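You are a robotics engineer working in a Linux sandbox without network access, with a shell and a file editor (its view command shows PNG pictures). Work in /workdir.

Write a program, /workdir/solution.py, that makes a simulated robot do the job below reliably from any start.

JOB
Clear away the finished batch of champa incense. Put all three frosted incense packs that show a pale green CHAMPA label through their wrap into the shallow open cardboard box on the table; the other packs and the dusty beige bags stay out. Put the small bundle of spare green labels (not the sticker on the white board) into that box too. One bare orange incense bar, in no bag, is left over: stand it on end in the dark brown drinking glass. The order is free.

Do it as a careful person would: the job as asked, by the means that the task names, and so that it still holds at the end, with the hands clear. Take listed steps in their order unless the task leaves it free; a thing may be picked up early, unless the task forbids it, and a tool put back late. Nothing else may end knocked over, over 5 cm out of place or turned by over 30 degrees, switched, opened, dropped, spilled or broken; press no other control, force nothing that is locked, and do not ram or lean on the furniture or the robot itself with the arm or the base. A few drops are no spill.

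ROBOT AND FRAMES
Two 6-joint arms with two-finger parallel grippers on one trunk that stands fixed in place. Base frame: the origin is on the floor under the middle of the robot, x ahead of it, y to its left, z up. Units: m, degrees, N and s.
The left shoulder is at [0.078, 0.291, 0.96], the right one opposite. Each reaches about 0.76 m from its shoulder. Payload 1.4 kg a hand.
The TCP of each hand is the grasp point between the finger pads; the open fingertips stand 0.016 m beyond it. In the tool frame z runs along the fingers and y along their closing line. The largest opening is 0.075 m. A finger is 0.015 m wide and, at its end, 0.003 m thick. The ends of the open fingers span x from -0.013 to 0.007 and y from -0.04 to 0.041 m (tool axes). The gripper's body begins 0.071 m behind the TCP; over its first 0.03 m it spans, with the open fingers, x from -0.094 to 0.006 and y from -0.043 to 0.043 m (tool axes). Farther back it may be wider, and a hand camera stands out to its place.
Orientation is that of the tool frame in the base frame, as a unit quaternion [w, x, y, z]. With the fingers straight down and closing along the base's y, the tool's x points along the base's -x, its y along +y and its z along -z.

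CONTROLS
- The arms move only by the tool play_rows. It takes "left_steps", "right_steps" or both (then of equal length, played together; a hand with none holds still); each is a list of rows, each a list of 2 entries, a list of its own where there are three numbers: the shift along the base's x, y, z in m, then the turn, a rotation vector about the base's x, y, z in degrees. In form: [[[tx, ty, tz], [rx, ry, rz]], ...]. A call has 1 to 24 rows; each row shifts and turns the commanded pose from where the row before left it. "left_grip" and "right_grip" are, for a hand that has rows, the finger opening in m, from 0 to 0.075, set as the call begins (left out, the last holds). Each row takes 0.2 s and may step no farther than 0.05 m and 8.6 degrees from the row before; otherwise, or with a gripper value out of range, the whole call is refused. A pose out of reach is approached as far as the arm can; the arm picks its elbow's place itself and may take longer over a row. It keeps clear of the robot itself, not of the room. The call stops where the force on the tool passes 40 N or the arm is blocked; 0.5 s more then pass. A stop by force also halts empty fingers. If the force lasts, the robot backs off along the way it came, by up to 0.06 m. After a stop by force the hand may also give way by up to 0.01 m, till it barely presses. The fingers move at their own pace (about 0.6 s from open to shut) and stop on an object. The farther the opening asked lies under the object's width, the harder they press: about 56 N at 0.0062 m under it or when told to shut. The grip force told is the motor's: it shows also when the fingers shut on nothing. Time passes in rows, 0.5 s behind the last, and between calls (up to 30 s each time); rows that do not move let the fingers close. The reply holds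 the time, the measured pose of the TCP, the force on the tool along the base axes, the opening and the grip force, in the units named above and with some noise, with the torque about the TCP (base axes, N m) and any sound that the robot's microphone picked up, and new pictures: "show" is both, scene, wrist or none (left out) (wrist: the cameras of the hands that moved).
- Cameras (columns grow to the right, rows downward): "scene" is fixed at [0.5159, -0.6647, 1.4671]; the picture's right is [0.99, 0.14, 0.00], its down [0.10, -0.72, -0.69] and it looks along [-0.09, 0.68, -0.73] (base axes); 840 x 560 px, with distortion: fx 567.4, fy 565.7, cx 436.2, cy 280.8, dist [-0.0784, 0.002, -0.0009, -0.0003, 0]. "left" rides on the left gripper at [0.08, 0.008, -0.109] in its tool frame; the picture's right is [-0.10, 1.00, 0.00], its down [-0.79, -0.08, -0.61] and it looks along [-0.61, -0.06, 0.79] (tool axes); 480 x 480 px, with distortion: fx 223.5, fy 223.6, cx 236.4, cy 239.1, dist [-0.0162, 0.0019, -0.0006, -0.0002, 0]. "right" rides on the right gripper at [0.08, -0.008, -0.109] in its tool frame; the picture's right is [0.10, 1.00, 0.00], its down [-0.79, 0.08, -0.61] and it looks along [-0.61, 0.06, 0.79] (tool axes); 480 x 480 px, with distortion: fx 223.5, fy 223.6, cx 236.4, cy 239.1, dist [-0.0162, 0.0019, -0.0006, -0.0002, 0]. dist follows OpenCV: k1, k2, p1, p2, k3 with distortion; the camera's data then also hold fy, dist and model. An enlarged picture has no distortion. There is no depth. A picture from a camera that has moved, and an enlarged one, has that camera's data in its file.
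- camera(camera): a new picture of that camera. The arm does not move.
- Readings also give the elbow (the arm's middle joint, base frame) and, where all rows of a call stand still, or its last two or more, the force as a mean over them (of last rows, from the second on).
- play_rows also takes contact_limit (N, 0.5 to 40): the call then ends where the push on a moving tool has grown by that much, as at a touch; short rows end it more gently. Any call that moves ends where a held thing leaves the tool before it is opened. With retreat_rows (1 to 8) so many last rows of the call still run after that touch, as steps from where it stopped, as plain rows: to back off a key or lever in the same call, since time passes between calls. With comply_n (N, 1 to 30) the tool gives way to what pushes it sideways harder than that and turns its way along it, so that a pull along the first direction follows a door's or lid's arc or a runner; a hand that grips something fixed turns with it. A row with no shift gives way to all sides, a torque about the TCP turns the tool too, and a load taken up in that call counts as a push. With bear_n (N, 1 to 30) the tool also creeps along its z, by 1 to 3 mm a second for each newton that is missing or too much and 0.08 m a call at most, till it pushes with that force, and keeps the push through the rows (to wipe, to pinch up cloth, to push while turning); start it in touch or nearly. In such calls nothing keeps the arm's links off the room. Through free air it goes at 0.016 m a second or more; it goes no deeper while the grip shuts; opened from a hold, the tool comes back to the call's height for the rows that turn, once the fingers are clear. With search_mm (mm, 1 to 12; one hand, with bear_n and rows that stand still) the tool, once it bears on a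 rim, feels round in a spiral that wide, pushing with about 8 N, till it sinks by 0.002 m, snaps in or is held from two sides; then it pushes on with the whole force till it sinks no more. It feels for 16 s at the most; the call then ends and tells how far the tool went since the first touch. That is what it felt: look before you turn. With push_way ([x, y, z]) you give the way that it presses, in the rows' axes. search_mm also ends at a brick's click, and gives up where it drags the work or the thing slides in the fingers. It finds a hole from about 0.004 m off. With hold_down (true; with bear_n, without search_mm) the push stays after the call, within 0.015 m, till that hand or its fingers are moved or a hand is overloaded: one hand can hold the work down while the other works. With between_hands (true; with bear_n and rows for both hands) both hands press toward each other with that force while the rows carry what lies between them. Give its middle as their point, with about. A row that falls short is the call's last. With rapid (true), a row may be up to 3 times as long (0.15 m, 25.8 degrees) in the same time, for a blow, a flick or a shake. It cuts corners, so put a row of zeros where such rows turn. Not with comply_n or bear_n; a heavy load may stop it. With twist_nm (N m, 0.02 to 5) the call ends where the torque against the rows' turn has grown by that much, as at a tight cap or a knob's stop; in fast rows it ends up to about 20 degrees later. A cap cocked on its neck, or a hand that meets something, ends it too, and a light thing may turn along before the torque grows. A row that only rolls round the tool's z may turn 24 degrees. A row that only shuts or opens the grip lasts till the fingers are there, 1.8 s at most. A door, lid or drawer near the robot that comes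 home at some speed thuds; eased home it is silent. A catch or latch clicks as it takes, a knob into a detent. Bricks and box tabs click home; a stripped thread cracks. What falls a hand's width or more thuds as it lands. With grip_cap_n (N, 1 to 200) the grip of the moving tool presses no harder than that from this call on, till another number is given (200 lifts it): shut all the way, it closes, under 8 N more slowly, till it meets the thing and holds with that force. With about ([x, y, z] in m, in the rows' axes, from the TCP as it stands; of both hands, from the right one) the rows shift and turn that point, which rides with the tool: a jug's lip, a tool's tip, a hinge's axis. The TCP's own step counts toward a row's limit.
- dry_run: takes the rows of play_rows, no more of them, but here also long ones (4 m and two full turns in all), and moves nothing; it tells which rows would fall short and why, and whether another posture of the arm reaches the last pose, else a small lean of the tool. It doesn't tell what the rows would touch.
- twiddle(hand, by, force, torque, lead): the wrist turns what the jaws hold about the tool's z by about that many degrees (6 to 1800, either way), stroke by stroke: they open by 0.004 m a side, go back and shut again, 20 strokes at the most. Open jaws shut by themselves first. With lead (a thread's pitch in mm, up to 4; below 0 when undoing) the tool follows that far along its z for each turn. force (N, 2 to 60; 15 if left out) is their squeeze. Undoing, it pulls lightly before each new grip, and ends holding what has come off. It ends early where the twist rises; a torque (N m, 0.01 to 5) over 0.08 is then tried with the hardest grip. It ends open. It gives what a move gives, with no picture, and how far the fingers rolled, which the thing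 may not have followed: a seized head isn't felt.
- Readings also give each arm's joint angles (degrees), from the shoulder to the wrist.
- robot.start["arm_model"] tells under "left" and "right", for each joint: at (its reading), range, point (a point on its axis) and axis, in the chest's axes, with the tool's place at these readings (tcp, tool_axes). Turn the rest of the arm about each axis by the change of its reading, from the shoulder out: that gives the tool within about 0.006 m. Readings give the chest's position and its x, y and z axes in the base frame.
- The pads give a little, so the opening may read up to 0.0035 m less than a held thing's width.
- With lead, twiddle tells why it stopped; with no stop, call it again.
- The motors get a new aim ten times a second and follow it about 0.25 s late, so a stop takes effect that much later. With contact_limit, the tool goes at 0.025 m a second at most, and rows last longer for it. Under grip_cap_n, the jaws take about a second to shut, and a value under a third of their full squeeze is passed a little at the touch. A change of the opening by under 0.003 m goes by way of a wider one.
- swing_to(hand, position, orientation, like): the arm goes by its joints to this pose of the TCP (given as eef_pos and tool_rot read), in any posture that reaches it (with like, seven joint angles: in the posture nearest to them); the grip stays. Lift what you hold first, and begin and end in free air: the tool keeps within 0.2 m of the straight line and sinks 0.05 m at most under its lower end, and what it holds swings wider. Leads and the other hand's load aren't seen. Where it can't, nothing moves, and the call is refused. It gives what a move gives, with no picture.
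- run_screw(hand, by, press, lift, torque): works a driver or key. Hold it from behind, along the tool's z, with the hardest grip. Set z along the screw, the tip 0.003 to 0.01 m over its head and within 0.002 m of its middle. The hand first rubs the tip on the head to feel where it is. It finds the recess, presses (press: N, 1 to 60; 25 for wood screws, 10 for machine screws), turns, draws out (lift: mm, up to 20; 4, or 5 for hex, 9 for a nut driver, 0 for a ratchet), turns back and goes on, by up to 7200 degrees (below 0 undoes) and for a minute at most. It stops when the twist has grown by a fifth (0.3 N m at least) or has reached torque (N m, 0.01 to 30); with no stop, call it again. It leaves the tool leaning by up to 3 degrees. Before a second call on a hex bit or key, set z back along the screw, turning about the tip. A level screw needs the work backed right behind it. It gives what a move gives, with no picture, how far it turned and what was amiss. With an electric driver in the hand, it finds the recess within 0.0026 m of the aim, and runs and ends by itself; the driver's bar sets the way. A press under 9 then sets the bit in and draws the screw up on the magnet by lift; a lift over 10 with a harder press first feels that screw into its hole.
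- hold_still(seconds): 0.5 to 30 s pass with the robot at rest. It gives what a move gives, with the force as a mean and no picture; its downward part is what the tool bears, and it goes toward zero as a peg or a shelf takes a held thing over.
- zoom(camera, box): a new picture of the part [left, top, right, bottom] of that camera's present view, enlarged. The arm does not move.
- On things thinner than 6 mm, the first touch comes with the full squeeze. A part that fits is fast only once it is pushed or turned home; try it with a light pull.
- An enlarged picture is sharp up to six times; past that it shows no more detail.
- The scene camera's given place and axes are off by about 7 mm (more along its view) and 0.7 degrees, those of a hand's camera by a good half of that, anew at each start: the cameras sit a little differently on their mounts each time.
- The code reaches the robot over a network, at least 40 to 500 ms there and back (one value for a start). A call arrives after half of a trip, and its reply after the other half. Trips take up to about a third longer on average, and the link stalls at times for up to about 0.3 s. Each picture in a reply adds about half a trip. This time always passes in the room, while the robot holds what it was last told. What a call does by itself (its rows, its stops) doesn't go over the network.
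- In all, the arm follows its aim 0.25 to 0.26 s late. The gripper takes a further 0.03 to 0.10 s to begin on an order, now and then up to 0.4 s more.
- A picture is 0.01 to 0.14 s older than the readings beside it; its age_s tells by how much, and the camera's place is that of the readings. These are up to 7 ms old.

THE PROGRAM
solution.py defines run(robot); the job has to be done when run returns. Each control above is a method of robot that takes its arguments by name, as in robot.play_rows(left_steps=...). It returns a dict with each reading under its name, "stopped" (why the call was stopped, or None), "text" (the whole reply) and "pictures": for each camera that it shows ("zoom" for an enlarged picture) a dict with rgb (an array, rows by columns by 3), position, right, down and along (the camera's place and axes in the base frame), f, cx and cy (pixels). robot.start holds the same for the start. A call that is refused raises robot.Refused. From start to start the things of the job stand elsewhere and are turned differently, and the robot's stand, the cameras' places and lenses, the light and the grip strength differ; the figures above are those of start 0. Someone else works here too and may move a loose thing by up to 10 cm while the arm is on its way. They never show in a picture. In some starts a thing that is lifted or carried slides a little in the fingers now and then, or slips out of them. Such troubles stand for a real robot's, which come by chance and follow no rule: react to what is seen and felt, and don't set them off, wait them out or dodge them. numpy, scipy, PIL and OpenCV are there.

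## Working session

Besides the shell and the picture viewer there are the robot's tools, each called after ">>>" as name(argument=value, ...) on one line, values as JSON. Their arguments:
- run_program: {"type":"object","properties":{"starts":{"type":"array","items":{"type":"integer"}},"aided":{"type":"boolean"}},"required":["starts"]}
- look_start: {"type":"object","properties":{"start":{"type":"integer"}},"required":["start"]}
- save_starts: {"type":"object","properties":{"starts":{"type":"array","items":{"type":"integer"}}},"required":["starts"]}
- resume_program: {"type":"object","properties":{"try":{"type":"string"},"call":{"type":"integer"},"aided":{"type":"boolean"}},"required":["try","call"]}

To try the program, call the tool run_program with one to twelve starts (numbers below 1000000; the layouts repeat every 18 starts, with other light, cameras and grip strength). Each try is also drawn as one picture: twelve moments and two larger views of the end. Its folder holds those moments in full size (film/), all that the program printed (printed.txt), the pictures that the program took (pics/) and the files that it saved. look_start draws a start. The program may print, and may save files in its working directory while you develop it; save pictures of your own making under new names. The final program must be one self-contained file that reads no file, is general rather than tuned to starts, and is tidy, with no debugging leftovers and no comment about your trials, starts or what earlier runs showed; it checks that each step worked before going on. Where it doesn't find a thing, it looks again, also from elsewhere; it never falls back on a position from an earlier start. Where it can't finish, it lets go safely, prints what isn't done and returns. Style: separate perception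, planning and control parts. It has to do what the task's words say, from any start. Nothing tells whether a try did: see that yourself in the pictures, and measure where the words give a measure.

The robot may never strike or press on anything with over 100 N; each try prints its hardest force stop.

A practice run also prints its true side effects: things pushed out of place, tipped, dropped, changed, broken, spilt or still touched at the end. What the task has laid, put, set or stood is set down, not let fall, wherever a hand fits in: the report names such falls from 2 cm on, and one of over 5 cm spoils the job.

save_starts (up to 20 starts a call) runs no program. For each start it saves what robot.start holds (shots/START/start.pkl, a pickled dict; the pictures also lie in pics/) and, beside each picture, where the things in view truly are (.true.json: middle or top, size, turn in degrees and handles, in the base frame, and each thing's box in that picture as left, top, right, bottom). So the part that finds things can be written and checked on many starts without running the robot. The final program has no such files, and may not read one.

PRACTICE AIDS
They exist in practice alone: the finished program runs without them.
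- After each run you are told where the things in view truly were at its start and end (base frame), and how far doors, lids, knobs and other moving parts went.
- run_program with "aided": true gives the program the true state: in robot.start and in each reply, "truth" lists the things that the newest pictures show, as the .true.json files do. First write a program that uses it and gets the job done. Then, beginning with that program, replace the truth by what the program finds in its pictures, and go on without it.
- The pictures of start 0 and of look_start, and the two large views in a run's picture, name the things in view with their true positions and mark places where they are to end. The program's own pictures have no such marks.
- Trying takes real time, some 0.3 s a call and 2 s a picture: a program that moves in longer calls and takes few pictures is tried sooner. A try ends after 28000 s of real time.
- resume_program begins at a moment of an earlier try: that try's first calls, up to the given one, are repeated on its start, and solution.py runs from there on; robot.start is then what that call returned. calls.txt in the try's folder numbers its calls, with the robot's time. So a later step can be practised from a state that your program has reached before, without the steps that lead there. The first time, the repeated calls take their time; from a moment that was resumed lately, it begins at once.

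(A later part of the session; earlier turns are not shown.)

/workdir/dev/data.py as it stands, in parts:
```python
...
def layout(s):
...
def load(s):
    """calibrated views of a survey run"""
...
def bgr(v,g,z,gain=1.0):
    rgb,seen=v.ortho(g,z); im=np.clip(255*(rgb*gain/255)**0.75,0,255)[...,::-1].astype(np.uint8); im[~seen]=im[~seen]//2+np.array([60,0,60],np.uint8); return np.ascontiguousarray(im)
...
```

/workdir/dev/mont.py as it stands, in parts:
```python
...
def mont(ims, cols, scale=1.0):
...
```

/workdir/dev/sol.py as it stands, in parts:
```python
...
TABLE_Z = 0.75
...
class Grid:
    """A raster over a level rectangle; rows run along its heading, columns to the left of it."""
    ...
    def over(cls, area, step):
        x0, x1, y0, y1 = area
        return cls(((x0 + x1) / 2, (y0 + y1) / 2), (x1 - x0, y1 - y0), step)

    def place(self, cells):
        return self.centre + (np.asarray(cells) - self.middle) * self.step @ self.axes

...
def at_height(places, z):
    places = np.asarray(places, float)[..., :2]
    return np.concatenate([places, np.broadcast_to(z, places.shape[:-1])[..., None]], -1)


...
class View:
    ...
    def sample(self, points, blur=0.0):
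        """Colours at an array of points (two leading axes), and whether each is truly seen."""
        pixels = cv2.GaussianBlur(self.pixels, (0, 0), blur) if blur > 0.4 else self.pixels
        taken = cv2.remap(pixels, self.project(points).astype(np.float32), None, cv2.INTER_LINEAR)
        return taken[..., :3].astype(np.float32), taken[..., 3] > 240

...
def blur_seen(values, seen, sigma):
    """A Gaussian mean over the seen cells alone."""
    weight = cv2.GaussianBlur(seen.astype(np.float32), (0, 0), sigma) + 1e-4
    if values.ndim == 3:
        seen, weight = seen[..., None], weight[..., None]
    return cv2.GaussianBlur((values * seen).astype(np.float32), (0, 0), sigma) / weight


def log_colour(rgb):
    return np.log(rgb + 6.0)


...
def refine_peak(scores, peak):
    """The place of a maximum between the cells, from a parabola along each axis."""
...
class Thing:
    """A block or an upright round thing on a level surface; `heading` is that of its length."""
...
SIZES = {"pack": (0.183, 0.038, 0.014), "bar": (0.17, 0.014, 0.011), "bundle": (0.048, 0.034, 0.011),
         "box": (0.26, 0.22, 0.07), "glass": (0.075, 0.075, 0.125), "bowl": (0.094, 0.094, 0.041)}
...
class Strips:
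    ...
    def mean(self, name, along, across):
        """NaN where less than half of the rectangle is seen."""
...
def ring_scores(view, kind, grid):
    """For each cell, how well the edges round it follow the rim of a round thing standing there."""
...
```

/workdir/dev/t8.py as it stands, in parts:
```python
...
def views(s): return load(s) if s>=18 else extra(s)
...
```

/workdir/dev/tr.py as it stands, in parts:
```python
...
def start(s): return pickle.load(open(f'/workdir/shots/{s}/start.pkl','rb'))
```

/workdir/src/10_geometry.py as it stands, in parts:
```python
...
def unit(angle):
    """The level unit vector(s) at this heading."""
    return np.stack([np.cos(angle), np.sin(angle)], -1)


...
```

```bash
cd /workdir/dev; ls; cat data.py t8.py t10.py build.py; cat base.py
```

```text
base.py
build.py
data.py
hand.py
kin0.py
mont.py
sol.py
t1.py
t10.py
t2.py
t3.py
t4.py
t5.py
t6.py
t7.py
t8.py
t9.py
tr.py
truepose.py
vis.py
from sol import *
import pickle,glob,os,time
import tr
from mont import mont
np.set_printoptions(precision=1,suppress=True,linewidth=200)
def fmt(e): return np.r_[np.degrees(e[:3]),e[3:]*1000]
GL={3:(0.686,-0.047),12:(0.673,-0.054),15:(0.677,-0.083)}
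def layout(s):
    T=tr.truth(s%18); D={}
    def o(t): return (np.array(t['centre'][:2]),wrap(np.radians(t['yaw']+90),np.pi),t['size'])
    P=[]
    for t in T:
        n=t['name']
        if n=='incense pack':
            if all(np.linalg.norm(o(t)[0]-p[0])>0.01 for p in P): P.append(o(t))
        elif n=='incense bar': D['bar']=o(t)
        elif n.startswith('bundle'): D['bundle']=o(t)
        elif n=='open order box': D['box']=o(t)
        elif 'tumbler' in n: D['glass']=np.array(t.get('centre',t.get('top'))[:2])
    P.sort(key=lambda p:p[0][1]); D['packs']=P[:3]; D['others']=P[3:]
    if 'glass' not in D: D['glass']=np.array(GL[s%18])
    D['shift']=np.round((P[1][0]-[0.486,0.151])/0.05)*0.05
    D['bowl']=D['shift']+[0.66,0.238]; D['edge']=0.3+D['shift'][0]; D['slip']=D['shift']+[0.529,0.065]
    return D
def load(s):
    """calibrated views of a survey run"""
    L=pickle.load(open(glob.glob(f'/workdir/runs/00[67]_start{s}/log.pkl')[0],'rb')); st=L[0][1]
    rigs={n:Rig() for n in('scene',)+HANDS}; V={}
    V['start']=View(st['pictures']['scene'],'scene',rigs['scene'],st)
    for h in HANDS: V[h+'0']=View(st['pictures'][h],h,rigs[h],st); V[h]=View(L[1][1]['pictures'][h],h,rigs[h],L[1][1])
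    pk=L[2][1]; V['scene']=View(pk['pictures']['scene'],'scene',rigs['scene'],pk)
    for tag,r in L[3:]: V[tag]=View(r['pictures']['zoom'],'scene',rigs['scene'],pk)
    f=f'/workdir/pics/cal{s}.pkl'; names=['left0','right0','left','right']
    if not os.path.exists(f):
        reg=Registration(rigs); reg.add([(V['scene'],V[n]) for n in names])
        pickle.dump(({n:r.error for n,r in rigs.items()},{n:V[n].own_error for n in names}),open(f,'wb'))
    a,b=pickle.load(open(f,'rb'))
    for n in a: rigs[n].error=a[n]
    for n in b: V[n].own_error=b[n]
    return V
def bgr(v,g,z,gain=1.0):
    rgb,seen=v.ortho(g,z); im=np.clip(255*(rgb*gain/255)**0.75,0,255)[...,::-1].astype(np.uint8); im[~seen]=im[~seen]//2+np.array([60,0,60],np.uint8); return np.ascontiguousarray(im)
def poly(im,g,P,col=(0,0,255)):
    cv2.polylines(im,[np.round(g.cell(P)[:,::-1]*8).astype(np.int32)],True,col,1,cv2.LINE_AA,3)
def rectP(c,a,l,w): return np.array([c+i*unit(a)*l/2+j*unit(a+np.pi/2)*w/2 for i,j in((1,1),(1,-1),(-1,-1),(-1,1))])
from data import *
def extra(s):
    st=tr.start(s); rigs={n:Rig() for n in('scene',)+HANDS}; V={'scene':View(st['pictures']['scene'],'scene',rigs['scene'],st)}
    for h in HANDS: V[h+'0']=View(st['pictures'][h],h,rigs[h],st)
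    f=f'/workdir/pics/cal{s}.pkl'; names=['left0','right0']
    if not os.path.exists(f):
        Registration(rigs).add([(V['scene'],V[n]) for n in names])
        pickle.dump(({n:r.error for n,r in rigs.items()},{n:V[n].own_error for n in names}),open(f,'wb'))
    a,b=pickle.load(open(f,'rb'))
    for n in a: rigs[n].error=a[n]
    for n in b: V[n].own_error=b[n]
    V['packs']=V['scene']; return V
def views(s): return load(s) if s>=18 else extra(s)
if __name__=='__main__':
  for s in range(36):
    V=views(s); D=layout(s); out=[]
    for kind in('glass','bowl'):
        for n in ('scene','left0')+(('right0',) if kind=='glass' else ()):
            C=find_rings(V[n],kind,(0.25,0.8,-0.45,0.4),30); ok=[c for c in C if np.linalg.norm(c.centre-D[kind])<0.02]; no=[c for c in C if c not in ok]
            out.append((f'{ok[0].score:.2f}'+(f' {((ok[0].centre-D[kind])*1000).round()}' if n=='scene' else '') if ok else '----')+f'/{no[0].score:.2f}')
        out.append('|')
    e=find_table_edge(V['scene'])
    print(s,*out,'edge %.0f %.2f %.2f'%((e[0]-D['edge'])*1000,e[1],e[2]))
from t8 import *
import sys
for s in range(int(sys.argv[1]),36,2):
    V=views(s); D=layout(s); v=V['scene']; t=time.time(); out=[]
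    edge=find_table_edge([v,V['left0'],V['right0']]); area=(edge+0.01,0.8,-0.45,0.4); out.append('edge %.0f'%((edge-D['edge'])*1000))
    def rep(n,c,x):
        if c is None: return n+' NONE'
        e=np.linalg.norm(c.centre-(x[0] if isinstance(x,tuple) else x))*1000
        return f'{n} {c.score:.2f} {e:.0f}'+(' WRONG' if e>15 else '')
    box=find_box(v,area); glass=find_round(v,'glass',area); bowl=find_round(v,'bowl',area)
    C=search(v,'pack',area,8); fr=[pack_freshness(v,c) for c in C]; top=max(f for f,c in zip(fr,C) if c.score>0.5)
    packs=[]
    for c,f in zip(C,fr):
        e=min(np.linalg.norm(c.centre-p[0]) for p in D['packs'])
        if c.score>0.42 or e<0.02: out.append(('P' if e<0.02 else 'x')+f'{c.score:.2f}/{f-top:.2f}')
        if e<0.02: packs.append(refit(V['packs'],c) or c)
    bar=find_best(v,'bar',area); bundle=find_best(v,'bundle',area,packs)
    out+=[rep('box',box,D['box']),rep('gl',glass,D['glass']),rep('bowl',bowl,D['bowl']),rep('bar',bar,D['bar']),rep('bun',bundle,D['bundle'])]
    th=[x for x in [box,glass,bowl,bar,bundle]+packs if x]
    cl=Clutter(edge); cl.update(v,[V['left0'],V['right0']],th)
    im=bgr(v,cl.grid,0.757); im[cl.taken]=im[cl.taken]//2+np.array([0,0,127],np.uint8)
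    for x in th: poly(im,cl.grid,block_points(x)[:len(block_points(x))//2],(0,255,0))
    cv2.imwrite(f'../pics/c{s}.png',im); pickle.dump((edge,th,cl.taken),open(f'../pics/sc{s}.pkl','wb'))
    print(s,'%.0fs'%(time.time()-t),*out,flush=True)
import glob,sys
src=''.join(open(f).read() for f in sorted(glob.glob('/workdir/src/[0-9]*.py'))).rstrip()+'\n'
open('/workdir/dev/sol.py','w').write(src)
if len(sys.argv)>1:
    open('/workdir/solution.py','w').write(src+''.join('\n\n'+open('/workdir/dev/'+a).read() for a in sys.argv[1:] if a!='final'))
import pickle, time
import numpy as np, cv2
from scipy.spatial.transform import Rotation as Rot
def quat_R(q): return Rot.from_quat([q[1],q[2],q[3],q[0]]).as_matrix()
DOWN=np.diag([-1.,1,-1])
def toolR(yaw=0,pitch=0,roll=0):
    return Rot.from_euler('ZYX',[yaw,-pitch,roll],degrees=True).as_matrix()@DOWN
class X:
    def __init__(s,robot):
        s.r=robot; s.t=time.time(); s.last=robot.start; s.log=[('start',robot.start)]
        s.cmd={h:(np.array(robot.start[h+'_eef_pos']),quat_R(robot.start[h+'_tool_rot'])) for h in('left','right')}
    def rec(s,tag,rep):
        s.log.append((tag,rep)); print('  wall %.1f'%(time.time()-s.t),tag,list(rep.get('pictures',{}))); s.t=time.time()
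        if 'left_eef_pos' in rep: s.last=rep
        return rep
    def pose(s,h): return np.array(s.last[h+'_eef_pos']),quat_R(s.last[h+'_tool_rot'])
    def go(s,h,p,R=None,step=0.03,tag='go',grip=None,pad=1,**kw):
        p0,R0=s.cmd[h]; p=np.array(p,float); R=R0 if R is None else R
        rv=Rot.from_matrix(R@R0.T).as_rotvec(degrees=True)
        n=int(min(24-pad,max(1,np.ceil(np.linalg.norm(p-p0)/step),np.ceil(np.linalg.norm(rv)/7))))
        rows=[[((p-p0)/n).tolist(),(rv/n).tolist()]]*n+[[[0,0,0],[0,0,0]]]*pad
        if grip is not None: kw[h+'_grip']=grip
        rep=s.rec(tag,s.r.play_rows(**{h+'_steps':rows},**kw))
        s.cmd[h]=(p,R)
        pm,Rm=s.pose(h)
        print(tag,h,'t',rep['clock'],'cmd',p.round(4),'err',((pm-p)*1000).round(1),'rot',Rot.from_matrix(Rm@R.T).as_rotvec(degrees=True).round(1),'F',rep[h+'_force'],'w',rep[h+'_grip_width'],rep[h+'_grasp_force'],'q',rep[h+'_joint angles'],rep['stopped'])
        return rep
    def cam(s,c,tag='cam'): return s.rec(tag,s.r.camera(camera=c))
    def zoom(s,c,box,tag='zoom'): return s.rec(tag,s.r.zoom(camera=c,box=[int(b) for b in box]))
    def save(s): pickle.dump(s.log,open('log.pkl','wb'))
def proj(c,P):
    d=np.asarray(P)-c['position']; z=d@c['along']
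    return np.stack([c['cx']+c['f']*(d@c['right'])/z,c['cy']+c['f']*(d@c['down'])/z],-1)
def ik(h,p,R):
    sg=1 if h=='left' else -1
    x,z=R[:,0],R[:,2]
    W=np.array(p)-0.1662*z-0.044*x-[0.06,0.3*sg,0.96]
    a=np.arctan2(W[1],W[0]); e=np.array([np.cos(a),np.sin(a),0]); n=np.array([-e[1],e[0],0])
    u=z-(z@n)*n; u/=np.linalg.norm(u); P=W-0.074*u; r=P@e-0.02; d=np.hypot(r,P[2])
    l1,l2=0.264,np.hypot(0.245,0.06)
    if d>l1+l2: return None
    up=np.arctan2(P[2],r)+np.arccos((l1*l1+d*d-l2*l2)/(2*l1*d))
    fo=np.arctan2(P[2]-l1*np.sin(up),r-l1*np.cos(up))-np.arctan2(0.06,0.245)
    pit=fo-np.arctan2(u[2],u@e); yaw=np.arcsin(z@n)
    dn=np.cross(u,n)*-1; roll=np.arctan2(np.cross(dn,x)@z,dn@x)
    return np.degrees([-a*sg,np.pi/2-up,up-fo,pit,np.pi/2+yaw*sg,-roll*sg]).round(1),round(d,3)
def thing(rep,name,k=0): return sorted([t for t in rep['truth'] if t['name']==name],key=lambda t:t['centre'][1])[k]
def axis(t):
    a=(t['yaw']+90+90)%180-90; return a,np.array([np.cos(np.radians(a)),np.sin(np.radians(a)),0])
def show(rep,name):
    print('   truth',[(t['centre'],t['yaw'],t['tilt'],t['foot_top_z']) for t in sorted(rep['truth'],key=lambda t:t.get('centre',[0,0])[1]) if t['name']==name][:4])
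def zoomat(x,p,r=0.15):
    sc=x.r.start['pictures']['scene']; u=proj(sc,p); k=sc['f']/np.linalg.norm(sc['position']-p)*r
    return x.zoom('scene',[max(0,u[0]-k),max(0,u[1]-k*2/3),min(840,u[0]+k),min(560,u[1]+k*2/3)])
```

View /workdir/start0/pics/000_scene.png

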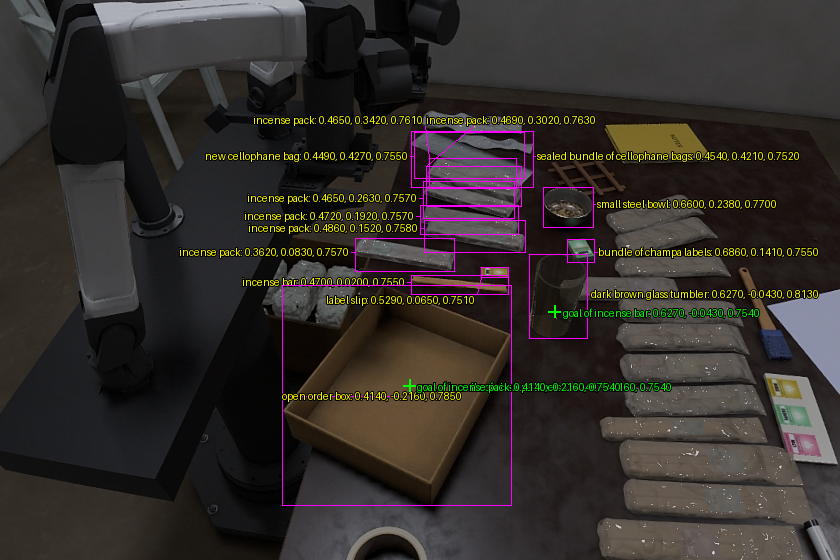

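```bash
cd /workdir/dev; cat mont.py tr.py; cat > t11.py <<'E'
from t8 import *
ims=[]
for s in (18,20,21,22,23,25):
    V=views(s); ims.append(np.ascontiguousarray(V['scene'].pixels[...,2::-1]))
cv2.imwrite('../pics/m.png',np.vstack([np.hstack(ims[i:i+2]) for i in (0,2,4)]))
for s in range(18):
    D=layout(s); print(s,'edge %.2f'%D['edge'],'sh',D['shift'],'bar',(D['bar'][0]*1000).round(),round(np.degrees(D['bar'][1])),'bun',(D['bundle'][0]*1000).round(),round(np.degrees(D['bundle'][1])),'box',(D['box'][0]*1000).round(),round(np.degrees(D['box'][1])),'gl',(D['glass']*1000).round(),'p0',(D['packs'][0][0]*1000).round(),round(np.degrees(D['packs'][0][1])), 'cam',np.round(tr.start(s)['pictures']['scene']['position'],2)*100)
E
python t11.py
```

```text
import cv2, numpy as np, sys
def mont(ims, cols, scale=1.0):
    ims=[cv2.resize(i,None,fx=scale,fy=scale,interpolation=cv2.INTER_AREA if scale<1 else cv2.INTER_CUBIC) for i in ims]
    h=max(i.shape[0] for i in ims); w=max(i.shape[1] for i in ims)
    rows=(len(ims)+cols-1)//cols
    out=np.zeros((rows*h,cols*w,3),np.uint8)
    for k,i in enumerate(ims):
        if i.ndim==2: i=cv2.cvtColor(i,cv2.COLOR_GRAY2BGR)
        out[k//cols*h:k//cols*h+i.shape[0],k%cols*w:k%cols*w+i.shape[1]]=i
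    return out
import json,pickle,numpy as np
def truth(s):
    th={}
    for c in ('scene','left','right'):
        for t in json.load(open(f'/workdir/shots/{s}/pics/000_{c}.true.json'))['things']:
            k=(t['name'],tuple(t.get('centre',t.get('top'))))
            th.setdefault(k,t)
    return list(th.values())
def start(s): return pickle.load(open(f'/workdir/shots/{s}/start.pkl','rb'))
0 edge 0.30 sh [0. 0.] bar [470.  20.] 0 bun [686. 141.] -71 box [ 414. -216.] 71 gl [627. -43.] p0 [362.  83.] -6 cam [ 52. -66. 147.]
1 edge 0.25 sh [-0.1  0. ] bar [382.   4.] -12 bun [624. 135.] 31 box [ 380. -164.] 7 gl [610. -81.] p0 [428. 115.] -6 cam [ 71.  77. 163.]
2 edge 0.25 sh [-0.1  0.1] bar [376.  66.] 12 bun [598. 204.] 16 box [ 357. -158.] 76 gl [562. -54.] p0 [333. 128.] 1 cam [ 84.   4. 155.]
3 edge 0.30 sh [0.  0.1] bar [503.  63.] 5 bun [655. 187.] 70 box [ 402. -206.] -1 gl [686. -47.] p0 [478. 165.] -6 cam [ 92.  41. 140.]
4 edge 0.20 sh [-0.1  0.1] bar [340.  86.] 2 bun [592. 182.] -10 box [ 356. -154.] 85 gl [546. -64.] p0 [378. 165.] -6 cam [ 73.  43. 145.]
5 edge 0.30 sh [0. 0.] bar [470.  20.] 0 bun [691. 136.] 66 box [ 470. -169.] -81 gl [656. -73.] p0 [478. 115.] -6 cam [108. -22. 137.]
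6 edge 0.25 sh [-0.1  0. ] bar [444.  31.] 2 bun [663. 123.] 19 box [ 378. -183.] 4 gl [ 629. -105.] p0 [428. 115.] -6 cam [ 98. -38. 138.]
7 edge 0.25 sh [-0.1  0. ] bar [304.  36.] -88 bun [613. 139.] 68 box [ 392. -246.] -71 gl [ 631. -110.] p0 [428. 115.] -6 cam [ 98.  19. 187.]
8 edge 0.30 sh [0.  0.1] bar [417.  62.] 32 bun [691. 198.] -10 box [ 421. -167.] -19 gl [638.  19.] p0 [478. 165.] -6 cam [ 99.  35. 138.]
9 edge 0.25 sh [-0.1  0. ] bar [420.  20.] 0 bun [589. 148.] -74 box [ 457. -269.] 1 gl [607. -58.] p0 [335.  74.] 5 cam [ 91. -15. 154.]
10 edge 0.20 sh [-0.1  0.1] bar [298.  75.] 27 bun [602. 200.] -20 box [ 330. -123.] 11 gl [561. -59.] p0 [378. 165.] -6 cam [ 97.  -1. 140.]
11 edge 0.25 sh [-0.1  0.1] bar [381.  67.] -37 bun [657. 192.] 88 box [ 356. -165.] -10 gl [618. -21.] p0 [428. 165.] -6 cam [ 68.  42. 152.]
12 edge 0.30 sh [0. 0.] bar [396.  25.] -25 bun [616.  63.] -46 box [ 443. -171.] 2 gl [673. -54.] p0 [478. 115.] -6 cam [ 99.  19. 138.]
13 edge 0.25 sh [-0.1  0. ] bar [371.  32.] 0 bun [555.  46.] 18 box [ 413. -128.] -86 gl [597. -93.] p0 [428. 115.] -6 cam [103. -21. 179.]
14 edge 0.25 sh [-0.1  0.1] bar [368. 106.] -1 bun [520.  38.] -8 box [ 440. -144.] -90 gl [615. -16.] p0 [428. 165.] -6 cam [ 36.  59. 144.]
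15 edge 0.30 sh [0. 0.] bar [495.  11.] -8 bun [659. 144.] -66 box [ 406. -238.] 79 gl [677. -83.] p0 [478. 115.] -6 cam [ 38. -93. 170.]
16 edge 0.25 sh [-0.1  0.1] bar [406.  79.] 4 bun [582. 188.] 55 box [445. -99.] -79 gl [638. -94.] p0 [428. 165.] -6 cam [ 62.  44. 153.]
17 edge 0.25 sh [-0.1  0. ] bar [375.  12.] -20 bun [566.  65.] -24 box [ 395. -252.] -9 gl [ 630. -128.] p0 [428. 115.] -6 cam [ 90. -57. 130.]
```

View /workdir/pics/m.png

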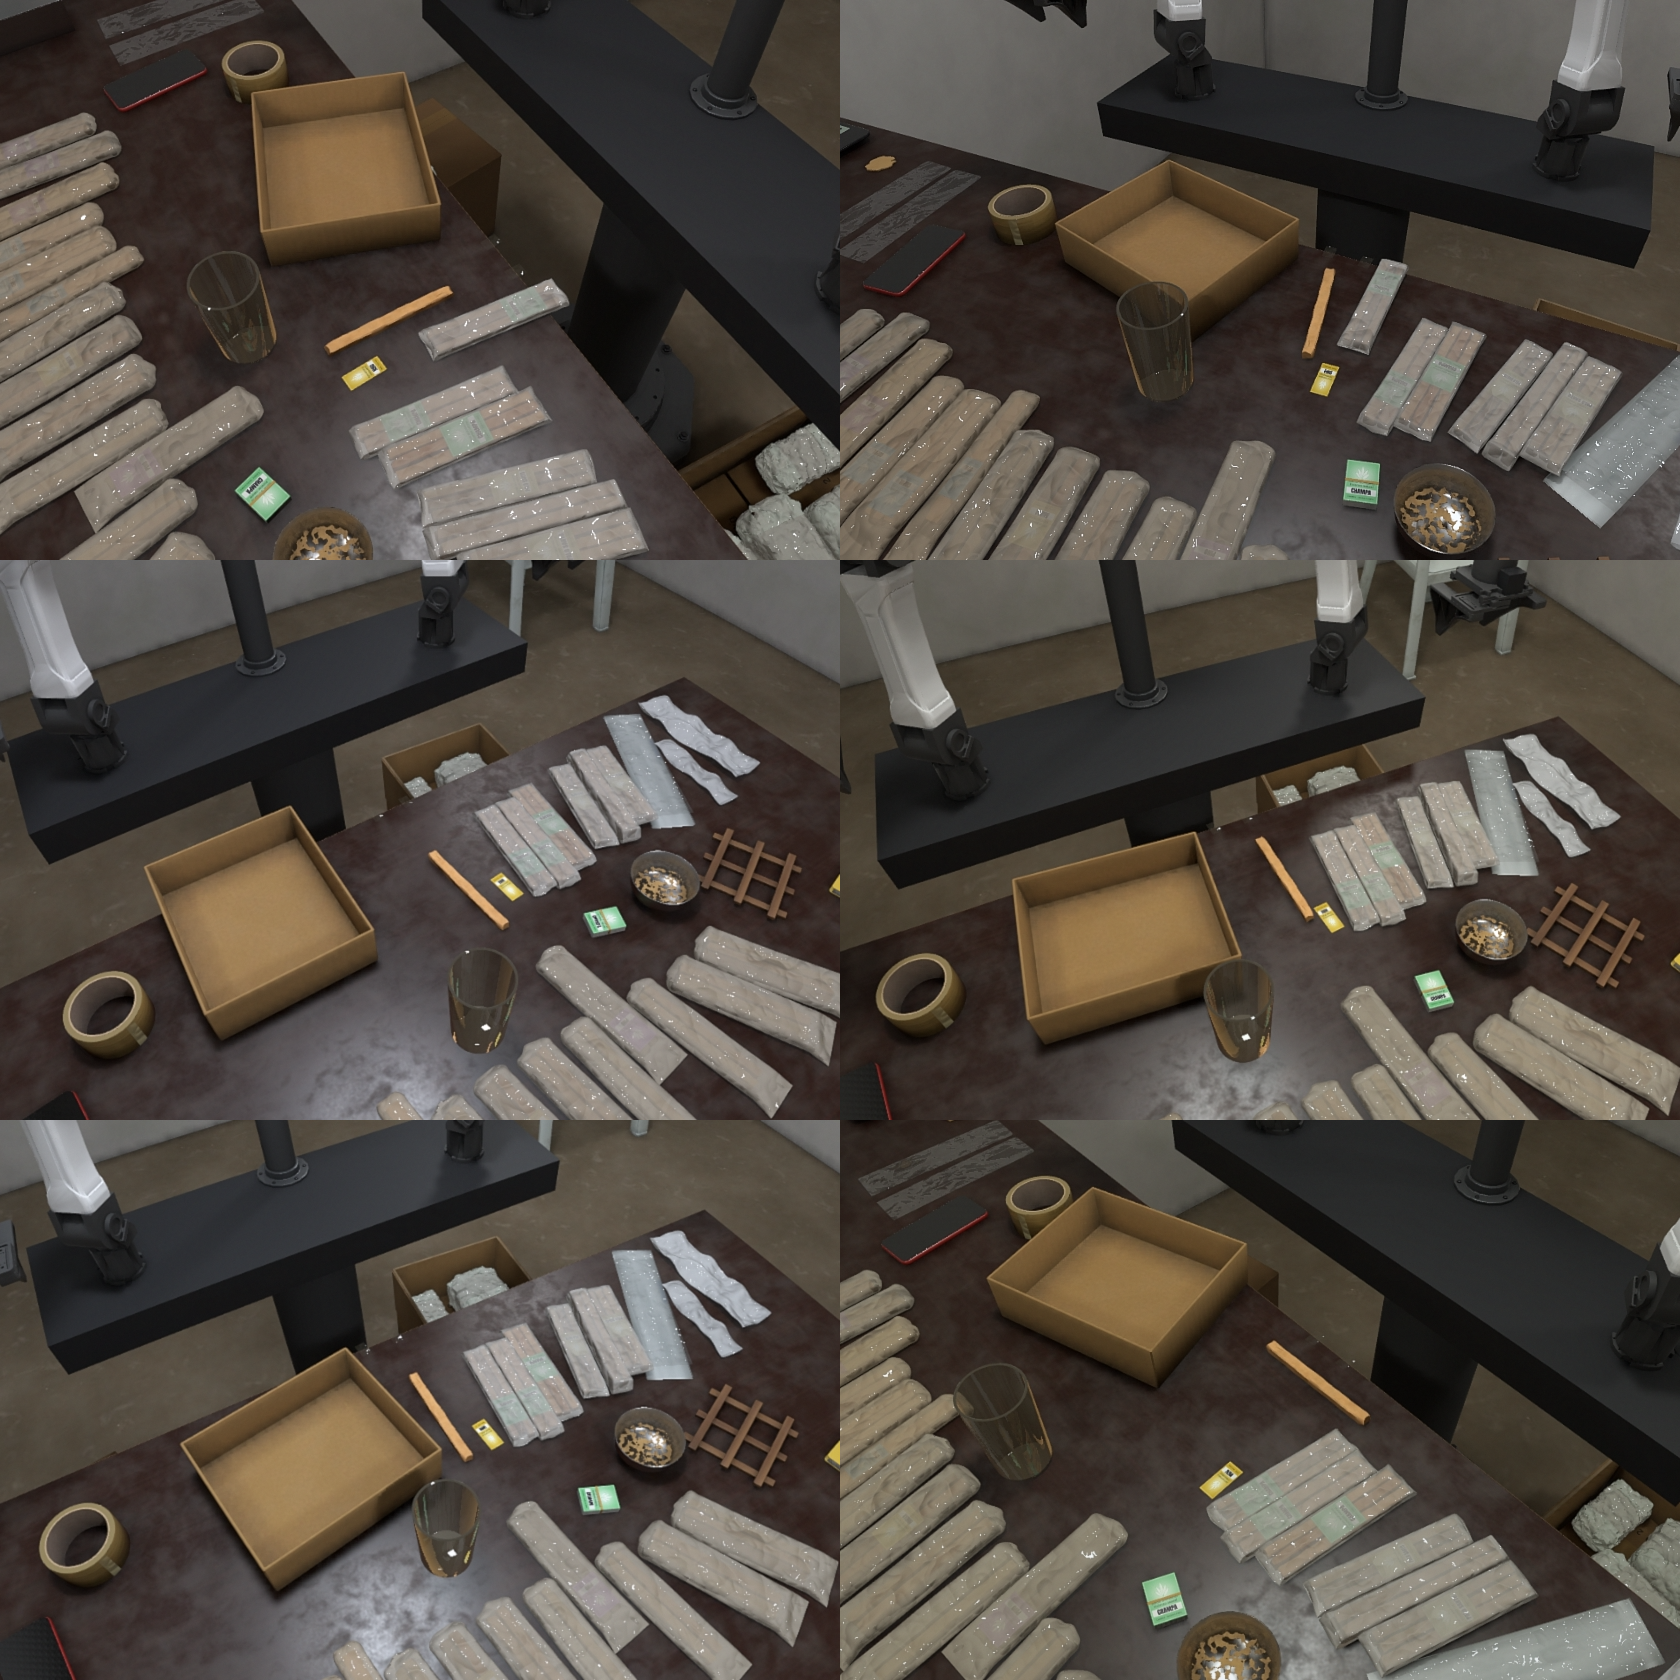

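```bash
cd /workdir/dev; python build.py; cat > t12.py <<'E'
from t8 import *
import sys
rows=[];ims=[]
for s in range(36):
    V=views(s); D=layout(s); v=V['scene']; area=(D['edge']+0.01,0.8,-0.45,0.4)
    for kind in ('glass','bowl'):
        grid = Grid.over(np.array(area) + [-0.05, 0.05, -0.05, 0.05], 0.0015)
        scores = ring_scores(v, kind, grid)
        peaks = np.argwhere((scores == cv2.dilate(scores, np.ones((21, 21)))) & (scores > 0.42))
        for peak in sorted(map(tuple, peaks), key=lambda p: -scores[p])[:6]:
            t = Thing(kind, grid.place(refine_peak(scores, peak)), 0.0, SIZES[kind], float(scores[peak]))
            ok=np.linalg.norm(t.centre-D[kind])<0.02
            radii, headings = t.size[0] / 2 + np.arange(-0.032, 0.021, 0.001), np.arange(0, 2 * np.pi, 0.04)
            rgb, seen = v.sample(at_height(t.centre + radii[:, None, None] * unit(headings), TABLE_Z + t.size[2]))
            g=Grid(t.centre,(0.15,0.15),0.0015); im=bgr(v,g,TABLE_Z+t.size[2])
            rows.append((s,kind,ok,t.score,rgb,seen,im,t.centre))
pickle.dump(rows,open('../pics/rings.pkl','wb'))
for kind in('glass','bowl'):
    R=sorted([r for r in rows if r[1]==kind],key=lambda r:(-r[2],-r[3]))[:108]
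    ims=[]
    for r in R:
        im=r[6].copy(); cv2.putText(im,f'{r[0]} {r[3]:.2f}',(2,12),0,0.42,(0,255,0) if r[2] else (0,0,255),1); ims.append(im)
    cv2.imwrite(f'../pics/r_{kind}.png',mont(ims,14))
E
python t12.py
```

```text
Traceback (most recent call last):
  File "/workdir/dev/t12.py", line 19, in <module>
    R=sorted([r for r in rows if r[1]==kind],key=lambda r:(-r[2],-r[3]))[:108]
      ~~~~~~^^^^^^^^^^^^^^^^^^^^^^^^^^^^^^^^^^^^^^^^^^^^^^^^^^^^^^^^^^^^
  File "/workdir/dev/t12.py", line 19, in <lambda>
    R=sorted([r for r in rows if r[1]==kind],key=lambda r:(-r[2],-r[3]))[:108]
                                                           ^^^^^
TypeError: The numpy boolean negative, the `-` operator, is not supported, use the `~` operator or the logical_not function instead.
```

View /workdir/pics/r_glass.png

```text
The path /workdir/pics/r_glass.png does not exist. Please provide a valid path.
```

View /workdir/pics/r_bowl.png

```text
The path /workdir/pics/r_bowl.png does not exist. Please provide a valid path.
```

```bash
cd /workdir/dev; cat > t13.py <<'E'
from data import *
rows=pickle.load(open('../pics/rings.pkl','rb'))
for kind in('glass','bowl'):
    R=sorted([r for r in rows if r[1]==kind],key=lambda r:(-int(r[2]),-r[3]))[:98]
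    ims=[]
    for r in R:
        im=r[6].copy(); cv2.putText(im,f'{r[0]} {r[3]:.2f}',(2,12),0,0.42,(0,255,0) if r[2] else (0,0,255),1); ims.append(im)
    cv2.imwrite(f'../pics/r_{kind}.png',mont(ims,14))
cv2.imwrite('../pics/m.png',np.vstack([cv2.imread(f'../pics/r_{k}.png') for k in('glass','bowl')]))
E
python t13.py
```

```text
(no output)
```

View /workdir/pics/m.png

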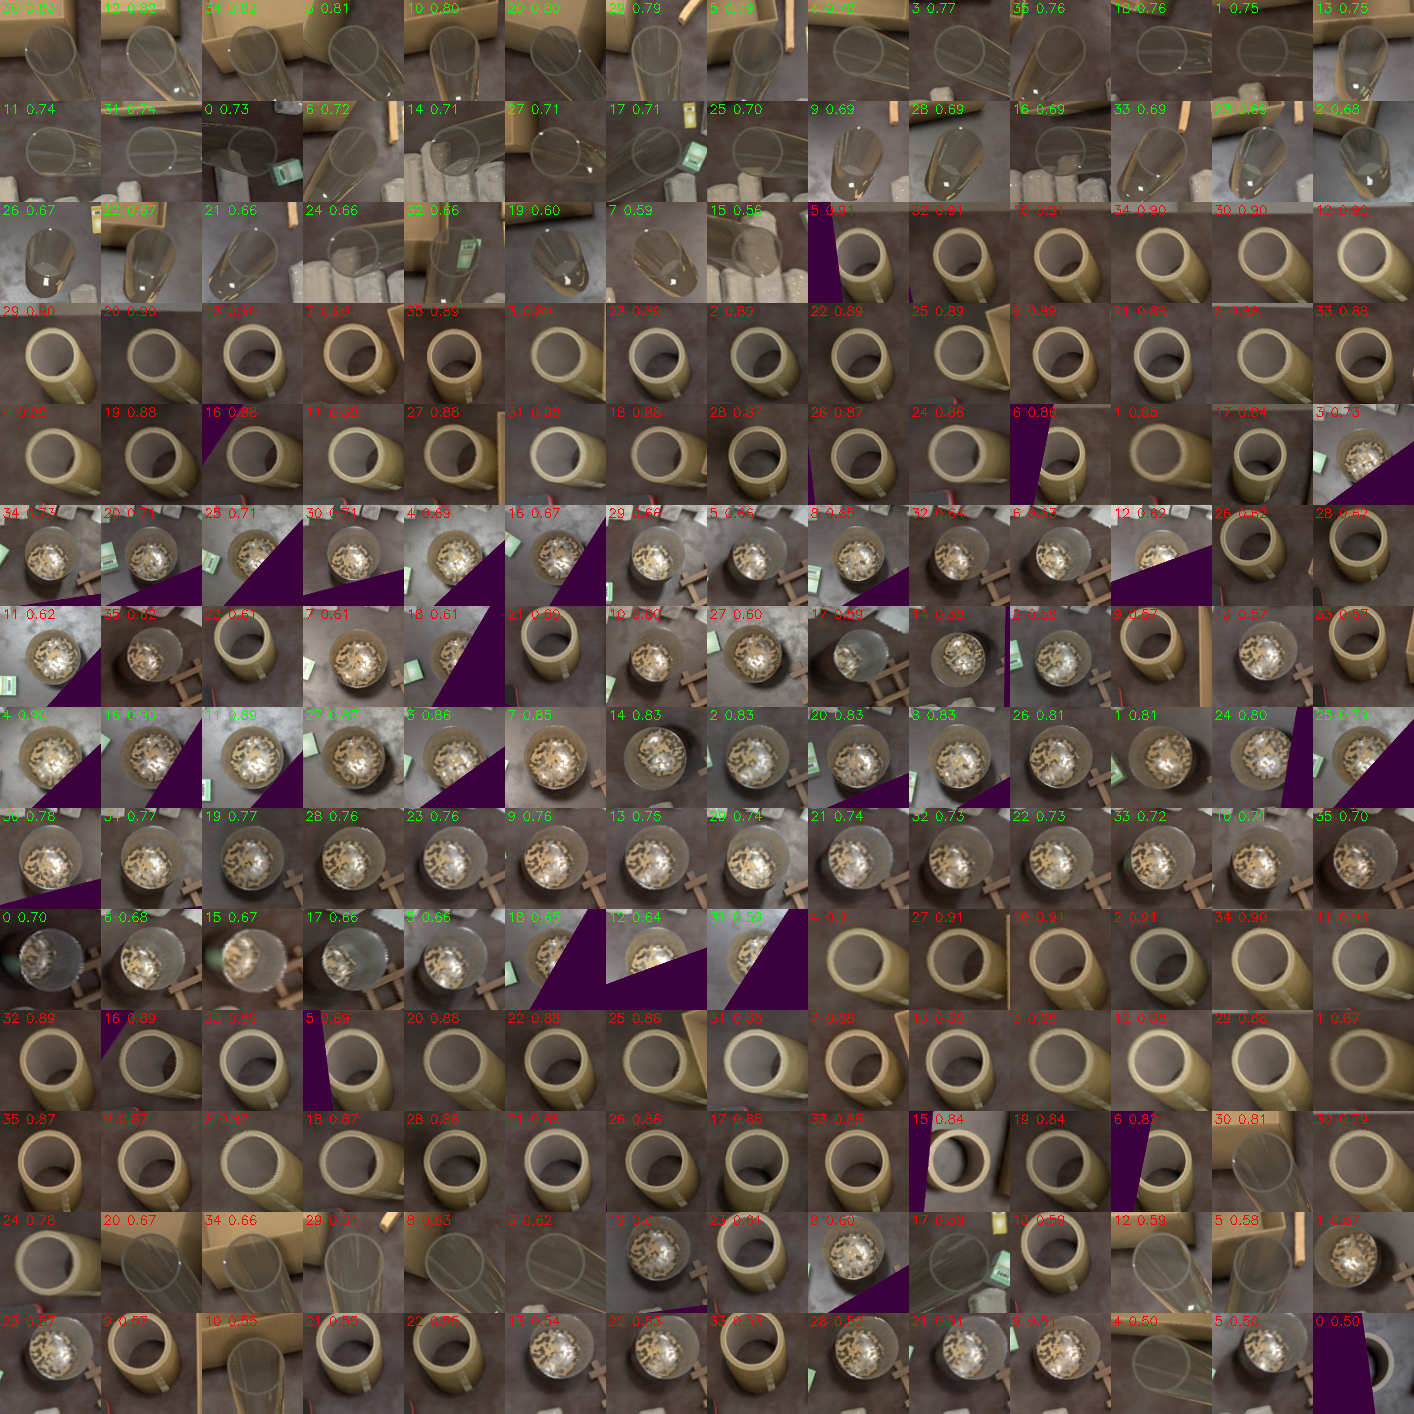

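```bash
cd /workdir/dev; cat > t13.py <<'E'
from data import *
rows=pickle.load(open('../pics/rings.pkl','rb'))
def traits(rgb,seen):
    logs=log_colour(rgb); orange=logs[...,0]+1.5*(logs[...,0]-logs[...,2])
    whole=seen.all(0) if seen.all(0).sum()>30 else seen[30]
    o=ndimage.uniform_filter1d(orange,4,axis=0)[:,whole]
    band=np.percentile(o[20:50].max(0)-np.percentile(o[4:22],30,axis=0),20)
    warm=logs[...,0]-logs[...,2]
    ins=seen[:22]
    hp=lambda a:(a-blur_seen(a,seen,5))[:22][ins]
    sp=np.percentile(np.abs(hp(warm)),70) if ins.any() else 0
    li=np.percentile(np.abs(hp(logs.mean(2))),70) if ins.any() else 0
    return band,sp,li
out={}
for s,kind,ok,sc,rgb,seen,im,c in rows:
    D=layout(s)
    d={'glass':np.linalg.norm(c-D['glass']),'bowl':np.linalg.norm(c-D['bowl']),'tape':np.linalg.norm(c-D['shift']-[0.437,-0.471])}
    n=min(d,key=d.get); n=n if d[n]<0.13 else 'none'
    out.setdefault((kind,n,bool(ok)),[]).append((s,sc,*traits(rgb,seen)))
for k,v in sorted(out.items()):
    a=np.array(v); print(k,len(a),*['%s %.2f %.2f %.2f %.2f |'%(n,*np.percentile(a[:,i+1],(0,10,90,100))) for i,n in enumerate(('score','band','warm','light'))])
E
python t13.py
```

```text
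('bowl', 'bowl', False) 20 score 0.45 0.46 0.58 0.61 | band -0.15 -0.10 0.07 0.11 | warm 0.07 0.08 0.11 0.14 | light 0.16 0.19 0.30 0.30 |
('bowl', 'bowl', True) 36 score 0.59 0.66 0.87 0.90 | band -0.00 0.01 0.13 0.17 | warm 0.04 0.07 0.14 0.15 | light 0.09 0.14 0.28 0.31 |
('bowl', 'glass', False) 20 score 0.43 0.44 0.66 0.81 | band 0.07 0.10 0.24 0.26 | warm 0.02 0.02 0.04 0.06 | light 0.04 0.04 0.08 0.12 |
('bowl', 'none', False) 16 score 0.42 0.43 0.48 0.50 | band -0.13 -0.01 0.52 0.56 | warm 0.01 0.01 0.05 0.08 | light 0.01 0.01 0.12 0.17 |
('bowl', 'tape', False) 46 score 0.42 0.49 0.90 0.91 | band -0.13 -0.11 0.99 1.89 | warm 0.02 0.02 0.07 0.11 | light 0.03 0.04 0.17 0.45 |
('glass', 'bowl', False) 42 score 0.43 0.47 0.71 0.73 | band -0.14 -0.07 0.15 0.19 | warm 0.01 0.09 0.15 0.16 | light 0.03 0.18 0.28 0.31 |
('glass', 'glass', False) 1 score 0.46 0.46 0.46 0.46 | band 0.02 0.02 0.02 0.02 | warm 0.07 0.07 0.07 0.07 | light 0.20 0.20 0.20 0.20 |
('glass', 'glass', True) 36 score 0.56 0.66 0.81 0.83 | band -0.09 0.07 0.35 0.66 | warm 0.01 0.02 0.03 0.05 | light 0.03 0.03 0.07 0.12 |
('glass', 'none', False) 47 score 0.42 0.43 0.47 0.59 | band -0.20 -0.12 0.52 0.56 | warm 0.01 0.01 0.07 0.10 | light 0.01 0.01 0.17 0.23 |
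('glass', 'tape', False) 48 score 0.49 0.56 0.90 0.91 | band -0.14 -0.09 1.06 2.28 | warm 0.01 0.01 0.07 0.09 | light 0.02 0.02 0.15 0.55 |
```

```bash
cd /workdir/dev; cat > t13.py <<'E'
from data import *
rows=pickle.load(open('../pics/rings.pkl','rb'))
def traits(rgb,seen):
    logs=log_colour(rgb); light=logs.mean(2); warm=logs[...,0]-logs[...,2]
    whole=seen[20:46].all(0) if seen[20:46].all(0).sum()>30 else seen[30]
    l=ndimage.uniform_filter1d(light,3,axis=0)[:,whole]; w=ndimage.uniform_filter1d(warm,3,axis=0)[:,whole]
    k=l[22:44].argmax(0)+22; j=np.arange(l.shape[1])
    band=np.percentile(l[k,j]-np.percentile(light[:20][seen[:20]],50),25) if seen[:20].any() else 0
    hue=np.percentile(w[k,j],25)
    ins=seen[:22]
    hp=lambda a:(a-blur_seen(a,seen,5))[:22][ins]
    sp=np.percentile(np.abs(hp(warm)),85) if ins.any() else 0
    return band,hue,sp
out={}; done={}
for s,kind,ok,sc,rgb,seen,im,c in rows:
    if any(np.linalg.norm(c-o)<0.06 for o in done.setdefault((s,kind),[])): 
        if ok: print('suppressed',s,kind)
        continue
    done[s,kind].append(c)
    D=layout(s)
    d={'glass':np.linalg.norm(c-D['glass']),'bowl':np.linalg.norm(c-D['bowl']),'tape':np.linalg.norm(c-D['shift']-[0.437,-0.471])}
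    n=min(d,key=d.get); n=n if d[n]<0.13 else 'none'
    out.setdefault((kind,n,bool(ok)),[]).append((s,sc,*traits(rgb,seen)))
    if sc>0.5 and n=='none': print(s,kind,c*100,sc,np.round(traits(rgb,seen),2)*100)
for k,v in sorted(out.items()):
    a=np.array(v); print(k,len(a),*['%s %.2f %.2f %.2f %.2f |'%(n,*np.percentile(a[:,i+1],(0,10,90,100))) for i,n in enumerate(('score','band','hue','speck'))])
E
python t13.py
```

```text
15 glass [62.   9.8] 0.5013758540153503 [-95.  21.  12.]
17 glass [65.9  9.5] 0.5914664268493652 [-1.  7.  8.]
('bowl', 'bowl', True) 36 score 0.59 0.66 0.87 0.90 | band -0.32 -0.26 0.03 0.14 | hue -0.09 0.02 0.25 0.30 | speck 0.08 0.11 0.19 0.20 |
('bowl', 'glass', False) 20 score 0.43 0.44 0.66 0.81 | band 0.09 0.24 0.36 0.38 | hue 0.06 0.14 0.30 0.32 | speck 0.03 0.03 0.07 0.08 |
('bowl', 'none', False) 15 score 0.42 0.43 0.48 0.50 | band -1.58 -0.70 0.02 0.02 | hue -0.01 0.01 0.16 0.20 | speck 0.01 0.01 0.11 0.16 |
('bowl', 'tape', False) 37 score 0.44 0.79 0.90 0.91 | band 0.02 0.69 1.04 2.00 | hue 0.07 0.30 0.43 0.44 | speck 0.03 0.03 0.06 0.15 |
('glass', 'bowl', False) 35 score 0.46 0.52 0.71 0.73 | band -0.48 -0.43 -0.16 0.01 | hue -0.09 0.02 0.29 0.40 | speck 0.02 0.12 0.20 0.21 |
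('glass', 'glass', True) 36 score 0.56 0.66 0.81 0.83 | band -0.21 0.18 0.37 0.42 | hue -0.00 0.10 0.29 0.32 | speck 0.02 0.03 0.05 0.07 |
('glass', 'none', False) 39 score 0.42 0.43 0.46 0.59 | band -0.95 -0.20 0.08 0.47 | hue -0.05 -0.02 0.31 0.47 | speck 0.01 0.02 0.11 0.14 |
('glass', 'tape', False) 35 score 0.54 0.85 0.90 0.91 | band 0.63 0.65 1.09 1.95 | hue 0.08 0.30 0.43 0.45 | speck 0.02 0.02 0.05 0.13 |
```

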